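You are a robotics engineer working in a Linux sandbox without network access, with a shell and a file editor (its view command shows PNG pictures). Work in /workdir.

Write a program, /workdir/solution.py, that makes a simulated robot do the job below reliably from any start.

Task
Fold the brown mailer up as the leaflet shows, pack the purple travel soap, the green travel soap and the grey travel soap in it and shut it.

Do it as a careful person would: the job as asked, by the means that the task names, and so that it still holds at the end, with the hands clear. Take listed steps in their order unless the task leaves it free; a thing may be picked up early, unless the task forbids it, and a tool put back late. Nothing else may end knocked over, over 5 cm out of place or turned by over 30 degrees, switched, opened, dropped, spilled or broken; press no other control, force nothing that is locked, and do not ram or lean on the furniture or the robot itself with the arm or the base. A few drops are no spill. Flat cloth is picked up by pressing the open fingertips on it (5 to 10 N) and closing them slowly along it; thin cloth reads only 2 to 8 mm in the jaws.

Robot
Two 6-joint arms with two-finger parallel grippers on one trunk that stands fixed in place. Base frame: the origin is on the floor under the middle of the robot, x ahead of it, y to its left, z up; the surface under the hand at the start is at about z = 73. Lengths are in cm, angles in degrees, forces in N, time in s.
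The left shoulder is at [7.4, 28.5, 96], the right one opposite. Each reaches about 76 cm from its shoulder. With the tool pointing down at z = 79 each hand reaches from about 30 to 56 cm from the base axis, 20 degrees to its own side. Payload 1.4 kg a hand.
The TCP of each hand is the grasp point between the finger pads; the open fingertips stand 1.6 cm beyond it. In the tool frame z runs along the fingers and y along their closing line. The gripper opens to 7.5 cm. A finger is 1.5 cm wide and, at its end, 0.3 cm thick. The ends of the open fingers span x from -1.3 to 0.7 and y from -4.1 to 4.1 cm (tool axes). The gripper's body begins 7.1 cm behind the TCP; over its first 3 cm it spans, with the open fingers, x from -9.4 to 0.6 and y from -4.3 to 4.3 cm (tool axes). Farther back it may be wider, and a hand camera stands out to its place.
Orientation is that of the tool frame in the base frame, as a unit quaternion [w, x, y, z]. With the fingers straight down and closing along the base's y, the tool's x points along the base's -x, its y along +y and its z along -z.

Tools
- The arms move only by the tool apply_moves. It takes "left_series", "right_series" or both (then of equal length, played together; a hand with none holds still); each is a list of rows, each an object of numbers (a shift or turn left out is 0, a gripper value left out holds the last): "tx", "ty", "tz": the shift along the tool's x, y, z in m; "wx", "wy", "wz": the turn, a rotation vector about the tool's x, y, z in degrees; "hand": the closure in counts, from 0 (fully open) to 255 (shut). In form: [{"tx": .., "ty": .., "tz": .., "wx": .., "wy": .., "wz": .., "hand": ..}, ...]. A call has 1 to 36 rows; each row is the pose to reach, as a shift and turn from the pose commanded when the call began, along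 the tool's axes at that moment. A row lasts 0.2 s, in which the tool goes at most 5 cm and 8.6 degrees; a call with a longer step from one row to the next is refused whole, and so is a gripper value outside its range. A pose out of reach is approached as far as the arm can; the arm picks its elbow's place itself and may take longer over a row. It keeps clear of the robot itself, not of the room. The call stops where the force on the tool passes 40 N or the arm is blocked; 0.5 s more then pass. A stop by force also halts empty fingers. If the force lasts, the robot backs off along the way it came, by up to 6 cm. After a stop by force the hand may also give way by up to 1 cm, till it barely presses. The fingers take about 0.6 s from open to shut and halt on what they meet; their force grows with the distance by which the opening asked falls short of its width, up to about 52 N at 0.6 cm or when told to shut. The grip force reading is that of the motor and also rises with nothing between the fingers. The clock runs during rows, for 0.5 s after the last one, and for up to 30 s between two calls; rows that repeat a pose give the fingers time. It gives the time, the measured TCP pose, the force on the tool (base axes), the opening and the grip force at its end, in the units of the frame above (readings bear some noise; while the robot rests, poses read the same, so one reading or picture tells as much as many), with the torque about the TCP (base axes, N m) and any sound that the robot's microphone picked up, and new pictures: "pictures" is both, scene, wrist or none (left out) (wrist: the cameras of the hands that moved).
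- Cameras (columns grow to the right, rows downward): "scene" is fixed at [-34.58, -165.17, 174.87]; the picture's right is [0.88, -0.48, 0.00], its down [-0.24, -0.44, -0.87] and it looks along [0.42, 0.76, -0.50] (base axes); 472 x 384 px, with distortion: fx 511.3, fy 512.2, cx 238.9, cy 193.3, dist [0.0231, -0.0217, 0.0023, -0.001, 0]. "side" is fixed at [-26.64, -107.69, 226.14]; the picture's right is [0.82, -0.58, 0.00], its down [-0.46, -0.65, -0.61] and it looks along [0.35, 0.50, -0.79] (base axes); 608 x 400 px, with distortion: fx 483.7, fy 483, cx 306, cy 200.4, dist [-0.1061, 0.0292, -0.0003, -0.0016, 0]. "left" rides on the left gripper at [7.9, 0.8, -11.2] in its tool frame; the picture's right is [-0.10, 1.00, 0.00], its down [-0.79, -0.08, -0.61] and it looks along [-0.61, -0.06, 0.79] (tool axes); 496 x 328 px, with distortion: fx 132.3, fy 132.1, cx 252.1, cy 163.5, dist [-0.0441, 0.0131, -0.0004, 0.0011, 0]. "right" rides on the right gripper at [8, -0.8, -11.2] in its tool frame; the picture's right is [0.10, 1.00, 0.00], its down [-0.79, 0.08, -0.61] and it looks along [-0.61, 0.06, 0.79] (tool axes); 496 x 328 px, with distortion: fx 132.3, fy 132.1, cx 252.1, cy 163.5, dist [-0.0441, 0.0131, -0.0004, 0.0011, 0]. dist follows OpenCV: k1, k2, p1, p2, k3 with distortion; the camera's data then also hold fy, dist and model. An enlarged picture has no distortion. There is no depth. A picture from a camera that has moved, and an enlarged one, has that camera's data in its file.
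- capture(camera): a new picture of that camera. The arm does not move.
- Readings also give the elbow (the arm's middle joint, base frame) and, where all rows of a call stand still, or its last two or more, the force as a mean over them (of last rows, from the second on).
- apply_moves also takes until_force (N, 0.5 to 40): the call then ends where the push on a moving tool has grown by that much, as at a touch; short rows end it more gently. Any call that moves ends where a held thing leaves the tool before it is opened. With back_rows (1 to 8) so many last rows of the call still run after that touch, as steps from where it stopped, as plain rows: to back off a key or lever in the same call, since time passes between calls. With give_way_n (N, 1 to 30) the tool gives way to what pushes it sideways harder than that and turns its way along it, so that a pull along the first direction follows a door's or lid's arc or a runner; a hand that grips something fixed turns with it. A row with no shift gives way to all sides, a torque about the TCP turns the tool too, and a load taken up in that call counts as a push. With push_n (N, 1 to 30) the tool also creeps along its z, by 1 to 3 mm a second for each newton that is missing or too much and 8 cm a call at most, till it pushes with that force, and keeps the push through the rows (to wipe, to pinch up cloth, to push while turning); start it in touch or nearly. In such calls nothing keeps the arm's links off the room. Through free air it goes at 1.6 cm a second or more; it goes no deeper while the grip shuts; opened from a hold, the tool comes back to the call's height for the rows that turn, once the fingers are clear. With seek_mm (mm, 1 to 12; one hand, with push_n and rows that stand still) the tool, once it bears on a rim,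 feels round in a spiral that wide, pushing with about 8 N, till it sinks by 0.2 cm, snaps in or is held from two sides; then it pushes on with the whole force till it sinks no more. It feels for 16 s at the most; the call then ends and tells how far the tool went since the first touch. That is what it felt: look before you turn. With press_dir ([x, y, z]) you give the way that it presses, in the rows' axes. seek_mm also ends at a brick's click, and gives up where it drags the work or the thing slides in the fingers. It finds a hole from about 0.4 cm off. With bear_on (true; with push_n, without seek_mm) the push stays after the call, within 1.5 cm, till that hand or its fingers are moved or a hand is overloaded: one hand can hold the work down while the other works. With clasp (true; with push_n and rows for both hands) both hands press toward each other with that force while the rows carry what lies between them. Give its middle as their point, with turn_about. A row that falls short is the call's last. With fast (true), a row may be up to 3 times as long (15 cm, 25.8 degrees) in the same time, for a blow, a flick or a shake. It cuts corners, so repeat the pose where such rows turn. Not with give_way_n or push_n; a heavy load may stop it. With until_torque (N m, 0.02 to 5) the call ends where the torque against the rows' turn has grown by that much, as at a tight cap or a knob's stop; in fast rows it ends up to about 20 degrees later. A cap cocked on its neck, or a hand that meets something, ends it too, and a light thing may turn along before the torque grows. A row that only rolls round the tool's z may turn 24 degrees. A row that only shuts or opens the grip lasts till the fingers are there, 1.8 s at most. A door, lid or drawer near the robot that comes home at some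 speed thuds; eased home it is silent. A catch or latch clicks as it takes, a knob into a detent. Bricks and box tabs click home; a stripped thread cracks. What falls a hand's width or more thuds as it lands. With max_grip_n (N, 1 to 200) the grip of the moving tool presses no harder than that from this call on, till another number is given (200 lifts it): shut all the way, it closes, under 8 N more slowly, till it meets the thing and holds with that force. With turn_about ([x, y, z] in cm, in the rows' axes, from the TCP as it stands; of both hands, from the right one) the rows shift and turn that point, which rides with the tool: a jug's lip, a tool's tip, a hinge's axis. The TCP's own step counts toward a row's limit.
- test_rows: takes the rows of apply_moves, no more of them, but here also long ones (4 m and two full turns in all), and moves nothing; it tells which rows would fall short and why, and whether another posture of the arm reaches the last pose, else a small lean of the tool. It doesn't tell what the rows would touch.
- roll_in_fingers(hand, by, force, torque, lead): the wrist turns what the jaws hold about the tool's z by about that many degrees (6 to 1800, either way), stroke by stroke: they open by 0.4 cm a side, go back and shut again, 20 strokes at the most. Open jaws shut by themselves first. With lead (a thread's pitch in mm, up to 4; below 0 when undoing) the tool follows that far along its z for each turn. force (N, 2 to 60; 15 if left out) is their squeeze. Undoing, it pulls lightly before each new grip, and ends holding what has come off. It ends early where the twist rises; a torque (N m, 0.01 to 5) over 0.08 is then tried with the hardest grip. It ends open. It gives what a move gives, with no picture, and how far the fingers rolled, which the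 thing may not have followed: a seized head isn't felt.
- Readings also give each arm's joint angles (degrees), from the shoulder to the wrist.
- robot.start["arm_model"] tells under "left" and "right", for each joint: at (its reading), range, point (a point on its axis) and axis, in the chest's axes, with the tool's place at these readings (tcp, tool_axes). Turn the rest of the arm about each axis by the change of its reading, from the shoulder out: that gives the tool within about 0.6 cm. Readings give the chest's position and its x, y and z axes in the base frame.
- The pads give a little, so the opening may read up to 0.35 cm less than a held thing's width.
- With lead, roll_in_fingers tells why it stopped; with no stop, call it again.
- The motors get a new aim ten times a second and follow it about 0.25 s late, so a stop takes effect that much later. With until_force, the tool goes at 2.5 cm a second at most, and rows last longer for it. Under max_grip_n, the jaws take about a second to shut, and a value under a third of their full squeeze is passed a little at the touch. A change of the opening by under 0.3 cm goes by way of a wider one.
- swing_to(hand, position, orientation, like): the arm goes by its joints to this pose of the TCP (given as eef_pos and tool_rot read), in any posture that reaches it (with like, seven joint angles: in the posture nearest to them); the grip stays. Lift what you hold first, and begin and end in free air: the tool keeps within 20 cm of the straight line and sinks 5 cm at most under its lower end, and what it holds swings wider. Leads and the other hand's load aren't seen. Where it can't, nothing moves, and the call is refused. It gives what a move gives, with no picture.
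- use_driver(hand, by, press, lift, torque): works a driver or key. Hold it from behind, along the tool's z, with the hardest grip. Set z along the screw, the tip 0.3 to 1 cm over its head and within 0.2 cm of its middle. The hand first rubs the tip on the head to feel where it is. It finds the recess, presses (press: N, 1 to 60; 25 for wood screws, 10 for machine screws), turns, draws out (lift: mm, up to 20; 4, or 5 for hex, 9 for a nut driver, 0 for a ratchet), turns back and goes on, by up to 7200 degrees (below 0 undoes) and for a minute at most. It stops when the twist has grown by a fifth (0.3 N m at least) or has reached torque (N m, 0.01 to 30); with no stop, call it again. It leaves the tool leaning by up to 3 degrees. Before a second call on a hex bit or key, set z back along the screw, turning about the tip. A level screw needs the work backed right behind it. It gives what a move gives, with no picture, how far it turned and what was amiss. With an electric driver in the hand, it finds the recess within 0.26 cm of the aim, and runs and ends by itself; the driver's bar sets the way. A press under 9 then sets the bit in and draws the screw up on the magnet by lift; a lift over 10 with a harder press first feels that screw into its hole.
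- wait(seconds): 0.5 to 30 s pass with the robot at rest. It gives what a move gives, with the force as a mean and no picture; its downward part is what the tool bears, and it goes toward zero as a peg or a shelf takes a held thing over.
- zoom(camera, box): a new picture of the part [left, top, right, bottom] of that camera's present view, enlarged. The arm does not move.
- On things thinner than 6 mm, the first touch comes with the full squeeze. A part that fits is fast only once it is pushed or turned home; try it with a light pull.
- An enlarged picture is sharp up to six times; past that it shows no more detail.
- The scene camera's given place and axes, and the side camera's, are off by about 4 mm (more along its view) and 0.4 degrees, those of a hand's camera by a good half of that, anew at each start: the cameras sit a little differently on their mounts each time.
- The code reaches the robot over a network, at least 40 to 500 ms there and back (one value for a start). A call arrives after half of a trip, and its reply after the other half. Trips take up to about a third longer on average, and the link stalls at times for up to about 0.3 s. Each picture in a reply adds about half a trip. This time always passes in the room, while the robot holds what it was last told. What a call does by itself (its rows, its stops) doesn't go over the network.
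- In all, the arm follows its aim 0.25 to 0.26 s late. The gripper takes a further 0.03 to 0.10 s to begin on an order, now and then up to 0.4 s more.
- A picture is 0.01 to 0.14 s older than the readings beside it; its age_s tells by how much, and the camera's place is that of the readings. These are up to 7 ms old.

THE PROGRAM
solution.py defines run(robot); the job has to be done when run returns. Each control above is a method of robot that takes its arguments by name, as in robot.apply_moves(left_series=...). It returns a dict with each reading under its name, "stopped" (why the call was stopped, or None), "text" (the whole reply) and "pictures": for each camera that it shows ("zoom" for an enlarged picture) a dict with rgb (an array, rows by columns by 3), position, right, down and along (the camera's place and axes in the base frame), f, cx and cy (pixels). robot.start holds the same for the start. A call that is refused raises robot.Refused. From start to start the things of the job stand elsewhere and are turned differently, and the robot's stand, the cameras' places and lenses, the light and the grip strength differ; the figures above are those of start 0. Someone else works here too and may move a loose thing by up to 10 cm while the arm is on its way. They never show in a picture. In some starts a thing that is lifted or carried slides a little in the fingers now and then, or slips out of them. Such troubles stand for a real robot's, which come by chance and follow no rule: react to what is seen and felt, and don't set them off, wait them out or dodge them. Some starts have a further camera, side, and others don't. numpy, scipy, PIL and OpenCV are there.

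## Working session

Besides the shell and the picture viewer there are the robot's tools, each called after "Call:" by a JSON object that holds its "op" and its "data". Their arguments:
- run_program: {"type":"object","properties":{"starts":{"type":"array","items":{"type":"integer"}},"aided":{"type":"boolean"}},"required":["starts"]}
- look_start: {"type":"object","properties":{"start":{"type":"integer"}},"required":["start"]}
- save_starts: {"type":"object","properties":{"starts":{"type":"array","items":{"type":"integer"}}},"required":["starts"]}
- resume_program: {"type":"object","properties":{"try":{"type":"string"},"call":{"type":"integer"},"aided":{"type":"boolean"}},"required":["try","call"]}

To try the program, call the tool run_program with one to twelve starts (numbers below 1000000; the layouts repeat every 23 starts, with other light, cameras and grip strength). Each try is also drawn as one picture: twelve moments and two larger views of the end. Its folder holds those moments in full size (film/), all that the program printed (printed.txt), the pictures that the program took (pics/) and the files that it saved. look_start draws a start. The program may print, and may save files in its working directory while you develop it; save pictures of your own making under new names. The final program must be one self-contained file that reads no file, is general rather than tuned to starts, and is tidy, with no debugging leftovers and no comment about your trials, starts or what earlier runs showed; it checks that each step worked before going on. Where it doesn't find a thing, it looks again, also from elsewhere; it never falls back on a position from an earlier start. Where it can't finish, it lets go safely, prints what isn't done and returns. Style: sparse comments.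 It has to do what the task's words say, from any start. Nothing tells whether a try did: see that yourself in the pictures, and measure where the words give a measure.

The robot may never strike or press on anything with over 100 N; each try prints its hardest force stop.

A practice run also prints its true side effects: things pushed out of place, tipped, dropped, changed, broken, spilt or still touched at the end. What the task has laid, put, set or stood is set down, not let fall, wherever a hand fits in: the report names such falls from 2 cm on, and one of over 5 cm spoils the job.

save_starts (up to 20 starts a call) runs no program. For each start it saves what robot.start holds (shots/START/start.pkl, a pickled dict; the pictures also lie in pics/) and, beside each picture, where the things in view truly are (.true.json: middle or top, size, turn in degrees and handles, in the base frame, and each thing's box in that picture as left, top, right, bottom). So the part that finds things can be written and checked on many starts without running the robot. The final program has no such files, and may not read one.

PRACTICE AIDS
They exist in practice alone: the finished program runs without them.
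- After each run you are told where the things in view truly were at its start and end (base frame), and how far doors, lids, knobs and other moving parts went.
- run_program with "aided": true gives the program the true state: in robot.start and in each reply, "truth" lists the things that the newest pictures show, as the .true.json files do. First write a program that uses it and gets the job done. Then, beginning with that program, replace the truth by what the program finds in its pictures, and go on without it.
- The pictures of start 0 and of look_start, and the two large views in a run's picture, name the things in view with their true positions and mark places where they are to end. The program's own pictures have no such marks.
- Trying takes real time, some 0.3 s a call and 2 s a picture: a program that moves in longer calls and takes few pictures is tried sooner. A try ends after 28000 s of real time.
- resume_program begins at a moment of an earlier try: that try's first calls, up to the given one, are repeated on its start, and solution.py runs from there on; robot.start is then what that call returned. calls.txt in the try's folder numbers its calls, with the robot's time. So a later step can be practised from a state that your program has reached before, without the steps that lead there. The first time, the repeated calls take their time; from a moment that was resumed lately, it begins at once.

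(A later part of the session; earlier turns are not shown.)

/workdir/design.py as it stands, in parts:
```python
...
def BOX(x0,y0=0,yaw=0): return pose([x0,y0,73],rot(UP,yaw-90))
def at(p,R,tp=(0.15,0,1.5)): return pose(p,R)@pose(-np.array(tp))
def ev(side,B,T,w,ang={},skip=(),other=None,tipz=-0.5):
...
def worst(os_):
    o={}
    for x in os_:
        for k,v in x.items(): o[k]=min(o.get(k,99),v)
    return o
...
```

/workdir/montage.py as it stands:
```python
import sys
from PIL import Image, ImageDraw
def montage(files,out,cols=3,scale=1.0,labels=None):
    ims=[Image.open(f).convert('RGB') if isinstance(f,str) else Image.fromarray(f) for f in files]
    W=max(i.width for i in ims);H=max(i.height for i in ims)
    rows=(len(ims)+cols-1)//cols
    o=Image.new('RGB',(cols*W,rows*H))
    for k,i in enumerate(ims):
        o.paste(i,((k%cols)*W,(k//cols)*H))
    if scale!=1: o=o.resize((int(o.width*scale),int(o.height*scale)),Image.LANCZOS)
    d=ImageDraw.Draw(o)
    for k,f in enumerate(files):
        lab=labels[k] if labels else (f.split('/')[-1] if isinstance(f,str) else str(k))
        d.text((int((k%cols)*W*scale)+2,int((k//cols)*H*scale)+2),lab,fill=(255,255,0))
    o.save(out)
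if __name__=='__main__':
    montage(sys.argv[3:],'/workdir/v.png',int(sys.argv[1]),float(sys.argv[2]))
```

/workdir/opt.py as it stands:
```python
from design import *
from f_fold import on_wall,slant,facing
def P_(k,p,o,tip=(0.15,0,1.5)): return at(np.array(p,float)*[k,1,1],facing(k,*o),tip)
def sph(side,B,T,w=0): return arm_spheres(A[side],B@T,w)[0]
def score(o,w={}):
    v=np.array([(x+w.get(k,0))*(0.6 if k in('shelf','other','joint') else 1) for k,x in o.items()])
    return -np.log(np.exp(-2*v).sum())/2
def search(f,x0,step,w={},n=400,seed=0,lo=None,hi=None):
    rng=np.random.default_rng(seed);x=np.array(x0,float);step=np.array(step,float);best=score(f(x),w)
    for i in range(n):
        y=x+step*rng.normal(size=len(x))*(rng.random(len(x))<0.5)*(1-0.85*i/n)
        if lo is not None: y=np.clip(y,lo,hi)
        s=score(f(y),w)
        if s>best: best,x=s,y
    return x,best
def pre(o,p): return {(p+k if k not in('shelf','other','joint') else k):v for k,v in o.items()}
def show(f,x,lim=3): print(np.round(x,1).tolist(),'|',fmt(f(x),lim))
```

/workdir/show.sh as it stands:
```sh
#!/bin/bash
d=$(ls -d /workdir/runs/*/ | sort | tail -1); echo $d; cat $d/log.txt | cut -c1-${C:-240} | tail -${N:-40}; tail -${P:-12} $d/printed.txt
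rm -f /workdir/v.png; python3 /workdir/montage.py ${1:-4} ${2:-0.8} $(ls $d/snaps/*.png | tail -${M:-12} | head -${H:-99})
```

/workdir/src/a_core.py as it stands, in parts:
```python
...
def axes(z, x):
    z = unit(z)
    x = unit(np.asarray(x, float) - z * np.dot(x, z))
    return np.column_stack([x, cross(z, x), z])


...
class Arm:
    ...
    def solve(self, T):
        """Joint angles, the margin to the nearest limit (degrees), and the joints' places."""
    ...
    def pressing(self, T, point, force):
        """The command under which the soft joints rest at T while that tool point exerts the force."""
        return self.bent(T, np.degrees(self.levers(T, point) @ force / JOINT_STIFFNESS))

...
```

```bash
cd /workdir; N=70 M=8 ./show.sh 4 0.8
```

```text
/workdir/runs/053_start14/
      shut [ 3.94 -5.8  -0.05] [  4.21 -13.1   -0.8 ] 7.15
      HELD [ 3.68 -5.56 -0.11] [  3.92 -10.77   4.53] 6.79
# 96 rolled ([45.1, 2.8], 73.1, -123.0, 0) {'front': 43}
      shut [ 4.01 -5.41 -0.08] [  3.98 -12.57   0.11] 6.96
      HELD [ 3.63 -5.14 -0.3 ] [ 3.57 -9.16  5.36] 6.74
# 106 rolled ([45.0, 2.8], 73.1, -123.0, 0) {'front': 69}
  look [45.18  2.92] -123.0 true ([45.0, 2.8], -123.0) share 0.94 {'front': (36, 0, 38)}
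== checkpoint half 113 t 188.8
# 117 seesaw ([44.4, 3.2], 75.2, -123.0, 22) {'front': 22}
      tip [ -0.08 -10.78   0.51] F [ 0.3  0.4 -5.1] w 0.0
# 121 under ([44.6, 3.5], 75.2, -121.0, 22) {'front': 22}
      tip [ 8.71 11.49  2.97] F [-2.8 -1.  -0.7] w 0.0
# 123 lowered ([44.7, 3.6], 75.0, -120.0, 19) {'wingR': 2, 'front': 29}
   ! 126 apply_moves stopped in row 36 (left hand): the arm was blocked (hand on something outside); the commanded pose is now the measured one ['stopped in row 36 (left hand): the arm was blocked (hand on something outside); the commanded 
# 127 holding ([45.4, 3.4], 73.7, -120.0, 6) {'ear_bR': 12, 'wingR': 9, 'front': 30, 'back': 12, 'lid': 2, 'outerL': 1}
      tip [ 2.71 -0.3   1.18] F [0. 0. 0.] w 0.0
      42 [ 8.9 11.5  2.9] 1.6 [-2.1 -3.1  2.5]
      54 [ 8.7 10.6  4.3] 1.29 [-4.  -5.4  2.8]
# 130 53 ([45.5, 3.4], 74.0, -119.0, 9) {'ear_bR': 26, 'wingR': 7, 'front': 30, 'back': 20, 'outerR': 1, 'lid': 2, 'outerL': 1}
      66 [ 8.5 10.1  5.4] 1.65 [-5.7 -8.4  2.3]
      77 [8.1 6.3 5.8] 1.0 [-4.2 -7.8  2.3]
      89 [8.4 4.9 5.9] 1.24 [-3.4 -6.9  2.1]
# 134 89 ([45.4, 4.6], 73.7, -123.0, 6) {'ear_bR': 11, 'back': 80, 'wingR': -1, 'front': 30, 'outerR': 1, 'outerL': 1}
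      101 [8.6 3.  5.6] 1.95 [-2.7 -5.1  2.1]
      113 [8.9 2.  5.4] 1.84 [-3.  -3.4  1.6]
      124 [8.6 1.5 4.9] 1.21 [-2.3 -2.   1.4]
# 138 124 ([45.5, 7.2], 73.5, -146.0, 3) {'ear_bR': 10, 'wingR': 2, 'back': 56, 'front': 30}
      136 [8.3 1.4 4.5] 0.33 [-1.4 -1.4  0.9]
      148 [8.3 1.  3.4] 0.65 [-0.7 -0.9  0.7]
      148 [8.3 0.9 3.5] 0.54 [-0.3 -1.2  1.6]
# 142 148 ([45.5, 8.1], 73.4, -149.0, 3) {'ear_bR': 10, 'back': 54, 'wingR': 3, 'lid': 2, 'front': 30}
      148 [8.3 0.7 3.6] 0.31 [ 0.1 -1.3  2.2]
      148 [8.3 0.5 3.7] 0.15 [ 0.4 -1.2  2.6]
# 146 peak ([45.5, 8.0], 73.4, -149.0, 3) {'ear_bR': 10, 'back': 55, 'wingR': 3, 'lid': 2, 'front': 30}
      tip [8.31 0.49 3.75] F [ 0.2 -1.2  1.8] w 0.0
# 150 done ([45.7, 8.7], 73.1, -156.0, 0) {'wingR': 1, 'ear_bR': 10, 'back': 32, 'front': 30}
== checkpoint back 150 t 259.4
```

View /workdir/v.png

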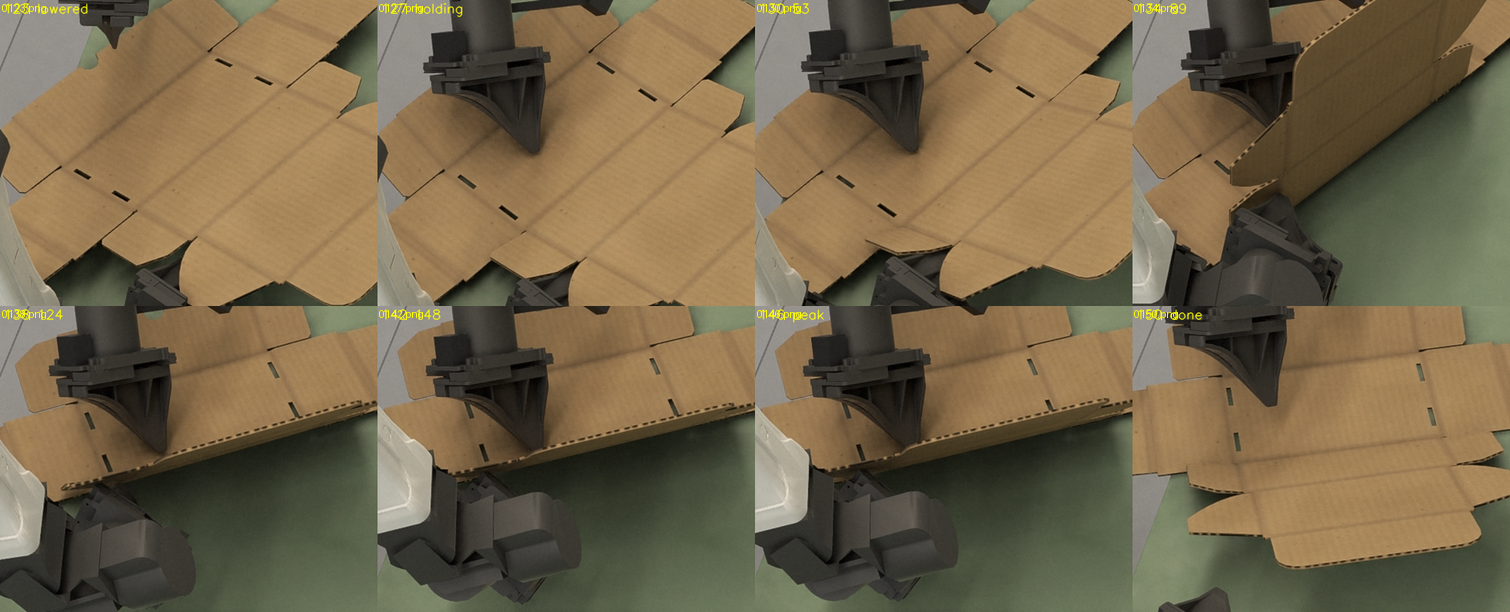

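```bash
cd /workdir; cat > g5.py <<'E'
from opt import *
import sys
B=BOX(45,3,-33)
def off(side,T,F,tip=(0.15,0,1.5)):
    C=A[side].pressing(T,np.array(tip),-F*UP);return np.round(gap(T,C),1),(A[side].solve(C)[0]-A[side].solve(T)[0]).round(1)
print(off('left',B@P_(-1,(2,-3,.3),(135,52,60)),14))
print(off('left',B@P_(-1,(-3,-1,.3),(128,43,-55)),20))
print(off('right',B@P_(1,(3.5,3.4,.3),(146,63,-35)),16))
R=rot([-1,0,0],55);print(off('right',B@at([3.5,-5.3,.3],axes(R@[-.5,0,-1],R@[1,0,0]),(0.55,-3.5,1.5)),20,(0.55,-3.5,1.5)))
Bs=[BOX(36,3,-35),BOX(46,3,-35)]
def H(x):
    o=[]
    for B in Bs:
        T=P_(-1,(-3,x[3],.3),x[:3])
        o.append(ev('left',B,T,0,{'front':30,'back':122}));o[-1]['off']=(8-off('left',B@T,20)[0][0])/2
    return worst(o)
for y in (-1,0,1):
  for x0 in ([120,60,90,y],[130,65,0,y]):
    x,s=search(H,x0,[10,5,20,0],{},150);show(H,x)
E
python3 g5.py
```

```text
(array([ 6.7, 11.7]), array([ 0. ,  4.1,  2.2,  3.4, -7.5,  1.9]))
(array([16. , 30.4]), array([-0. ,  6.4,  3.9, 18.5, -3.5, -3.1]))
(array([ 9.3, 15.3]), array([-0. ,  5.4,  3.1,  6.6, -3.2,  1.1]))
(array([ 9.7, 15.6]), array([ 0. ,  6.1,  2.7, -2.7, 15.1, -3.6]))
[120.3, 59.5, 96.6, -1.0] | off -1.9 tuck -1.8 lid -1.3 back -0.1 wingL 0.5 table 1.5 joint 9.2
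[126.1, 69.0, 31.0, -1.0] | lid -1.2 back -0.6 off -0.5 tuck -0.1 table 1.9 joint 7.1
[144.9, 64.6, 46.8, 0.0] | lid -1.0 back -0.5 off -0.5 tuck 1.5 table 1.8 joint 5.2
[120.5, 71.1, 26.1, 0.0] | lid -1.0 off -0.5 back -0.5 tuck 1.1 table 1.9 joint 6.0
[141.3, 69.6, 71.3, 1.0] | lid -1.2 back -0.8 off -0.5 tuck 1.6 table 1.9 joint 3.9
[146.0, 86.9, 25.0, 1.0] | lid -0.9 back -0.7 off 0.2 joint 0.4 tuck 0.8 wingR 2.0 table 2.1
```

```bash
cd /workdir; ls; cat src/a_core.py src/b_model.py src/c_shape.py
```

```text
006_start11.cal
006_start9.cal
b.txt
cal.py
cal2.py
cal3.py
design.py
dry.py
fitk.py
g1.py
g2.py
g3.py
g4.py
g5.py
lay.py
montage.py
opt.py
pics
runs
shots
show.sh
solution.py
src
start0
t_ik.py
t_sight.py
tab.py
tab2.py
tools.py
v.png
v2.png
v3.png
from functools import lru_cache
from types import SimpleNamespace
import numpy as np
import cv2
from scipy.spatial.transform import Rotation as Rot
from scipy.ndimage import gaussian_filter, map_coordinates
from scipy.optimize import least_squares
from scipy.spatial.distance import cdist

SIDES = ('left', 'right')
UP = np.array([0.0, 0.0, 1.0])
TABLE = 73.0
JOINT_STIFFNESS = np.array([80.0, 80, 80, 10, 10, 10])
JOINT_FRICTION = np.array([0.3, 0.55, 0.5, 0.06, 0.06, 0.06])


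def unit(v):
    v = np.asarray(v, float)
    return v / np.linalg.norm(v)


def cross(a, b):
    return np.array([a[1] * b[2] - a[2] * b[1], a[2] * b[0] - a[0] * b[2], a[0] * b[1] - a[1] * b[0]], float)


def rot(axis, deg):
    return cv2.Rodrigues(unit(axis) * np.radians(deg))[0]


def pose(p=(0, 0, 0), R=np.eye(3)):
    T = np.eye(4)
    T[:3, :3] = R
    T[:3, 3] = p
    return T


def inv(T):
    return pose(-T[:3, :3].T @ T[:3, 3], T[:3, :3].T)


def apply(T, pts):
    return np.asarray(pts, float) @ T[:3, :3].T + T[:3, 3]


def rotvec(R):
    return Rot.from_matrix(R).as_rotvec(degrees=True)


def turn(point, axis, deg):
    R = rot(axis, deg)
    return pose(np.asarray(point, float) - R @ np.asarray(point, float), R)


def blend(A, B, s):
    R = A[:3, :3] @ Rot.from_rotvec(s * rotvec(A[:3, :3].T @ B[:3, :3]), degrees=True).as_matrix()
    return pose(A[:3, 3] + s * (B[:3, 3] - A[:3, 3]), R)


def gap(A, B):
    return np.linalg.norm(A[:3, 3] - B[:3, 3]), np.linalg.norm(rotvec(A[:3, :3].T @ B[:3, :3]))


def axes(z, x):
    z = unit(z)
    x = unit(np.asarray(x, float) - z * np.dot(x, z))
    return np.column_stack([x, cross(z, x), z])


def read_pose(reply, side):
    w, x, y, z = reply[side + '_tool_rot']
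    return pose(reply[side + '_eef_pos'], Rot.from_quat([x, y, z, w]).as_matrix())


class Arm:
    """Closed-form kinematics of one arm, from the model that the robot reports."""

    def __init__(self, start, side):
        m = start['arm_model'][side]
        chest = pose(start['chest position'], np.array(start['chest axes']).T)
        pts = apply(chest, m['point'])
        ax = np.array(m['axis']) @ chest[:3, :3].T
        tool = chest @ pose(m['tcp'], np.array(m['tool_axes']).T)
        q = m['at']
        self.base = np.array([pts[0][0], pts[0][1], pts[1][2]])
        self.offset = np.linalg.norm((pts[1] - pts[0])[:2])
        self.upper = np.linalg.norm(pts[3] - pts[1])
        self.fore = np.linalg.norm(pts[4] - pts[3])
        wrist = pts[5] + unit(ax[5]) * np.dot(pts[6] - pts[5], unit(ax[5]))
        self.link = np.linalg.norm(wrist - pts[4])
        self.wrist = apply(inv(tool), wrist)
        f = pts[4] - pts[3]
        self.crank = q[1] + q[3] - np.degrees(np.arctan2(np.linalg.norm(f[:2]), f[2]))
        self.range = np.array([m['range'][i] for i in (0, 1, 3, 4, 5, 6)])
        self.usual = np.array([-30 * np.sign(self.base[1]), 35, 90, 35, 90, 0])

    def solve(self, T):
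        """Joint angles, the margin to the nearest limit (degrees), and the joints' places."""
        w = apply(T, self.wrist)
        d = w - self.base
        yaw = np.arctan2(d[1], d[0])
        out = np.array([np.cos(yaw), np.sin(yaw), 0.0])
        lat = np.array([-out[1], out[0], 0.0])
        z = T[:3, 2]
        side = np.degrees(np.arcsin(np.clip(z @ lat, -1, 1)))
        pitch = np.arctan2(z @ out, z[2]) % (2 * np.pi)
        along = out * np.sin(pitch) + UP * np.cos(pitch)
        k = cross(lat, along)
        roll = np.degrees(np.arctan2(-T[:3, 1] @ k, T[:3, 0] @ k))
        p4 = w - self.link * along
        shoulder = self.base + self.offset * out
        r, h = (p4 - shoulder) @ out, (p4 - shoulder)[2]
        span = np.hypot(r, h)
        c = (span ** 2 - self.upper ** 2 - self.fore ** 2) / (2 * self.upper * self.fore)
        bend = np.arccos(np.clip(c, -1, 1))
        a = np.arctan2(r, h) - np.arctan2(self.fore * np.sin(bend), self.upper + self.fore * np.cos(bend))
        q2, q3 = np.degrees(a), np.degrees(bend) + self.crank
        q = np.array([np.degrees(yaw), q2, q3, np.degrees(pitch) - q2 - q3, 90 - side, roll])
        margin = min(np.min(q - self.range[:, 0]), np.min(self.range[:, 1] - q),
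                     (self.upper + self.fore - 0.5 - span) * 4)
        elbow = shoulder + self.upper * (out * np.sin(a) + UP * np.cos(a))
        return q, margin, np.array([shoulder, elbow, p4, w])

    def within(self, T):
        """T, or a pose near it that keeps off the joints' limits and the arm's full stretch."""
        q, margin, _ = self.solve(T)
        if margin > 1:
            return T
        low = self.range[:, 0] + 1
        low[2] = self.crank + 12
        return self.bent(T, np.clip(q, low, self.range[:, 1] - 1) - q)

    def screws(self, T):
        """A point on each joint's axis, and that axis, with the tool at T."""
        q, _, (shoulder, elbow, p4, w) = self.solve(T)
        a = np.radians(q[0])
        lat = np.array([-np.sin(a), np.cos(a), 0.0])
        return [(self.base, UP), (shoulder, lat), (elbow, lat), (p4, lat),
                (w, cross(lat, unit(w - p4))), (w, T[:3, 2])]

    def bent(self, T, degrees):
        """The tool's pose after the joints have turned on from T by these angles."""
        for (p, a), d in list(zip(self.screws(T), degrees))[::-1]:
            T = turn(p, a, d) @ T
        return T

    def levers(self, T, point):
        return np.array([cross(a, apply(T, point) - p) / 100 for p, a in self.screws(T)])

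    def pressing(self, T, point, force):
        """The command under which the soft joints rest at T while that tool point exerts the force."""
        return self.bent(T, np.degrees(self.levers(T, point) @ force / JOINT_STIFFNESS))

    def stiffness(self, T, point):
        """Newtons per centimetre by which that tool point is pushed aside."""
        levers = self.levers(T, point)
        return np.linalg.inv(100 * levers.T / JOINT_STIFFNESS @ levers)

    def exerted(self, command, T, point):
        """The force that the tool point exerts, from how far the joints stand off their command."""
        torque = np.radians(self.solve(command)[0] - self.solve(T)[0]) * JOINT_STIFFNESS
        return np.linalg.lstsq(self.levers(T, point) / JOINT_FRICTION[:, None], torque / JOINT_FRICTION, rcond=None)[0]

    def error_terms(self, T):
        """How offset, sag and gear error of each joint enter its true angle."""
        q, _, (shoulder, elbow, p4, w) = self.solve(T)
        masses = [(1.2, (shoulder + elbow) / 2), (1.0, (elbow + p4) / 2), (0.45, (p4 + w) / 2), (0.4, w),
                  (0.75, apply(T, [-4, 0, -9.5]))]
        load = [sum(m * 0.098 * cross(UP, c - p) @ a for m, c in masses[max(i - 1, 0):])
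                for i, (p, a) in enumerate(self.screws(T))]
        return np.hstack([np.eye(6), np.diag(load / np.array([1, 5, 5, 1, 1, 1])), np.diag(np.radians(q - self.usual))])
from a_core import *

# The blank in its own frame: x to the right, y towards the lid, z up from the table.
CARD = 0.3
HALF_OUTLINES = {
    'base': (None, None, [(10.33, -5.4), (10.33, 5.4)]),
    'front': ('base', (0, -5.4), [(10.0, -12.68), (10.0, -5.4)]),
    'back': ('base', (0, 5.4), [(10.0, 5.4), (10.0, 12.68)]),
    'lid': ('back', (0, 12.68), [(9.22, 12.68), (9.22, 23.18)]),
    'tuck': ('lid', (0, 23.18), [(8.72, 23.18), (8.72, 27.7), (8.55, 28.55), (8.05, 29.3), (7.3, 29.8), (6.4, 29.98)]),
}
SIDE_OUTLINES = {
    'outer': ('base', 10.33, [(10.33, -5.55), (17.63, -5.55), (17.63, 5.55), (10.33, 5.55)]),
    'top': ('outer', 17.63, [(17.63, -5.2), (18.33, -5.2), (18.33, 5.2), (17.63, 5.2)]),
    'inner': ('top', 18.33, [(18.33, -5.18), (25.45, -4.9), (25.45, 4.9), (18.33, 5.18)]),
    'ear_f': ('front', 10.0, [(10.0, -12.52), (12.5, -12.35), (14.95, -10.95), (14.95, -6.1), (14.55, -5.72), (10.0, -5.72)]),
    'ear_b': ('back', 10.0, [(10.0, 5.72), (14.55, 5.72), (14.95, 6.1), (14.95, 10.95), (12.5, 12.35), (10.0, 12.52)]),
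    'wing': ('lid', 9.22, [(9.22, 13.0), (10.3, 13.2), (11.4, 13.7), (12.8, 14.7), (14.2, 16.0), (15.55, 17.5),
                           (15.55, 20.35), (9.22, 22.6)]),
}
SIGN = {'R': 1, 'L': -1}


def build_panels():
    panels = {}
    for name, (parent, pivot, half) in HALF_OUTLINES.items():
        outline = half + [(-x, y) for x, y in half[::-1]]
        panels[name] = (parent, pivot and np.array([*pivot, CARD / 2]), pivot and unit([0, pivot[1], 0]), np.array(outline))
    for s, k in SIGN.items():
        for name, (parent, x, outline) in SIDE_OUTLINES.items():
            parent = parent + s if parent in SIDE_OUTLINES else parent
            outline = np.array(outline)[::k] * [k, 1]
            panels[name + s] = (parent, np.array([k * x, 0, CARD / 2]), np.array([k, 0.0, 0]), outline)
    return panels


PANELS = build_panels()
HINGES = [n for n in PANELS if n != 'base']
FLAT = {n: 0.0 for n in HINGES}


def panel_frames(angles):
    """For each panel, the transform from its place in the flat blank to its place when folded."""
    frames = {'base': np.eye(4)}
    for name in HINGES:
        parent, pivot, out, _ = PANELS[name]
        frames[name] = frames[parent] @ turn(pivot, np.cross(out, UP), angles[name])
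    return frames


def inside(poly, xy, margin=0.0):
    e = np.roll(poly, -1, 0) - poly
    n = np.column_stack([e[:, 1], -e[:, 0]]) / np.linalg.norm(e, axis=1)[:, None]
    return np.max(xy @ n.T - np.sum(poly * n, 1), axis=-1) < margin
from b_model import *


@lru_cache(maxsize=None)
def hand_spheres(width):
    """Spheres (x, y, z, radius) that fill the gripper, in the tool frame."""
    out = []
    for z in (1.4, 0.8, 0.1, -0.7, -1.6, -2.6, -3.8, -5.2, -6.6):
        r = np.interp(-z, [-1.6, 1.3, 5.3], [0.16, 0.38, 1.15])
        heel = np.interp(-z, [-1.6, 2.7, 4.2], [-0.45, -4.6, -9.2])
        for x in np.linspace(0.75 - r, heel + r, 2 + int((0.7 - heel - 2 * r) / (0.4 + r))):
            out += [(x, k * (width / 2 + r), z, r) for k in (1, -1)]
    out += [(x, y, -8.6, 1.4) for x in np.linspace(-8, -0.5, 5) for y in np.linspace(-2.9, 2.9, 4)]
    out += [(-4.4, 0, z, 3.0) for z in (-11, -13.5, -16, -18.5)] + [(-8, 0, -11.5, 1.6)]
    out += [(x, 0, -12, 0.9) for x in (-0.5, 1.2, 2.9, 4.6, 6.2)] + [(8.3, 0, -11.7, 2.2)]
    return np.array(out)


def arm_spheres(arm, T, width):
    """Spheres that fill the hand and its arm, in the base frame, and the margin to the joint limits."""
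    _, margin, (shoulder, elbow, p4, w) = arm.solve(T)
    hand = hand_spheres(round(float(width), 1))
    lat = np.cross(UP, unit((w - arm.base) * [1, 1, 0]))
    motor = np.cross(lat, unit(w - p4))
    links = [(*(w - d * motor), 3.2) for d in (4, 7)] + [(*p4, 3.8), (*(p4 + w) / 2, 3.5)]
    links += [(*(p4 + s * (elbow - p4)), 3.6) for s in np.linspace(0.15, 1, 6)]
    links += [(*(elbow + s * (shoulder - elbow)), 4.0) for s in (0.2, 0.4, 0.6)]
    return np.vstack([np.column_stack([apply(T, hand[:, :3]), hand[:, 3]]), links]), margin


def block_distance(spheres, low, high):
    d = np.maximum(low - spheres[:, :3], spheres[:, :3] - high)
    return np.linalg.norm(np.maximum(d, 0), axis=1) + np.minimum(d.max(1), 0) - spheres[:, 3]


def mutual_distance(a, b):
    return np.min(cdist(a[:, :3], b[:, :3]) - a[:, 3:] - b[:, 3])


def panel_distance(spheres, frame, outline):
    p = apply(inv(frame), spheres[:, :3])
    e = np.roll(outline, -1, 0) - outline
    d = p[:, None, :2] - outline
    t = np.clip(np.sum(d * e, 2) / np.sum(e * e, 1), 0, 1)
    side = np.linalg.norm(d - t[..., None] * e, axis=2).min(1) * ~inside(outline, p[:, :2])
    return np.hypot(side, p[:, 2] - CARD / 2) - CARD / 2 - spheres[:, 3]
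```

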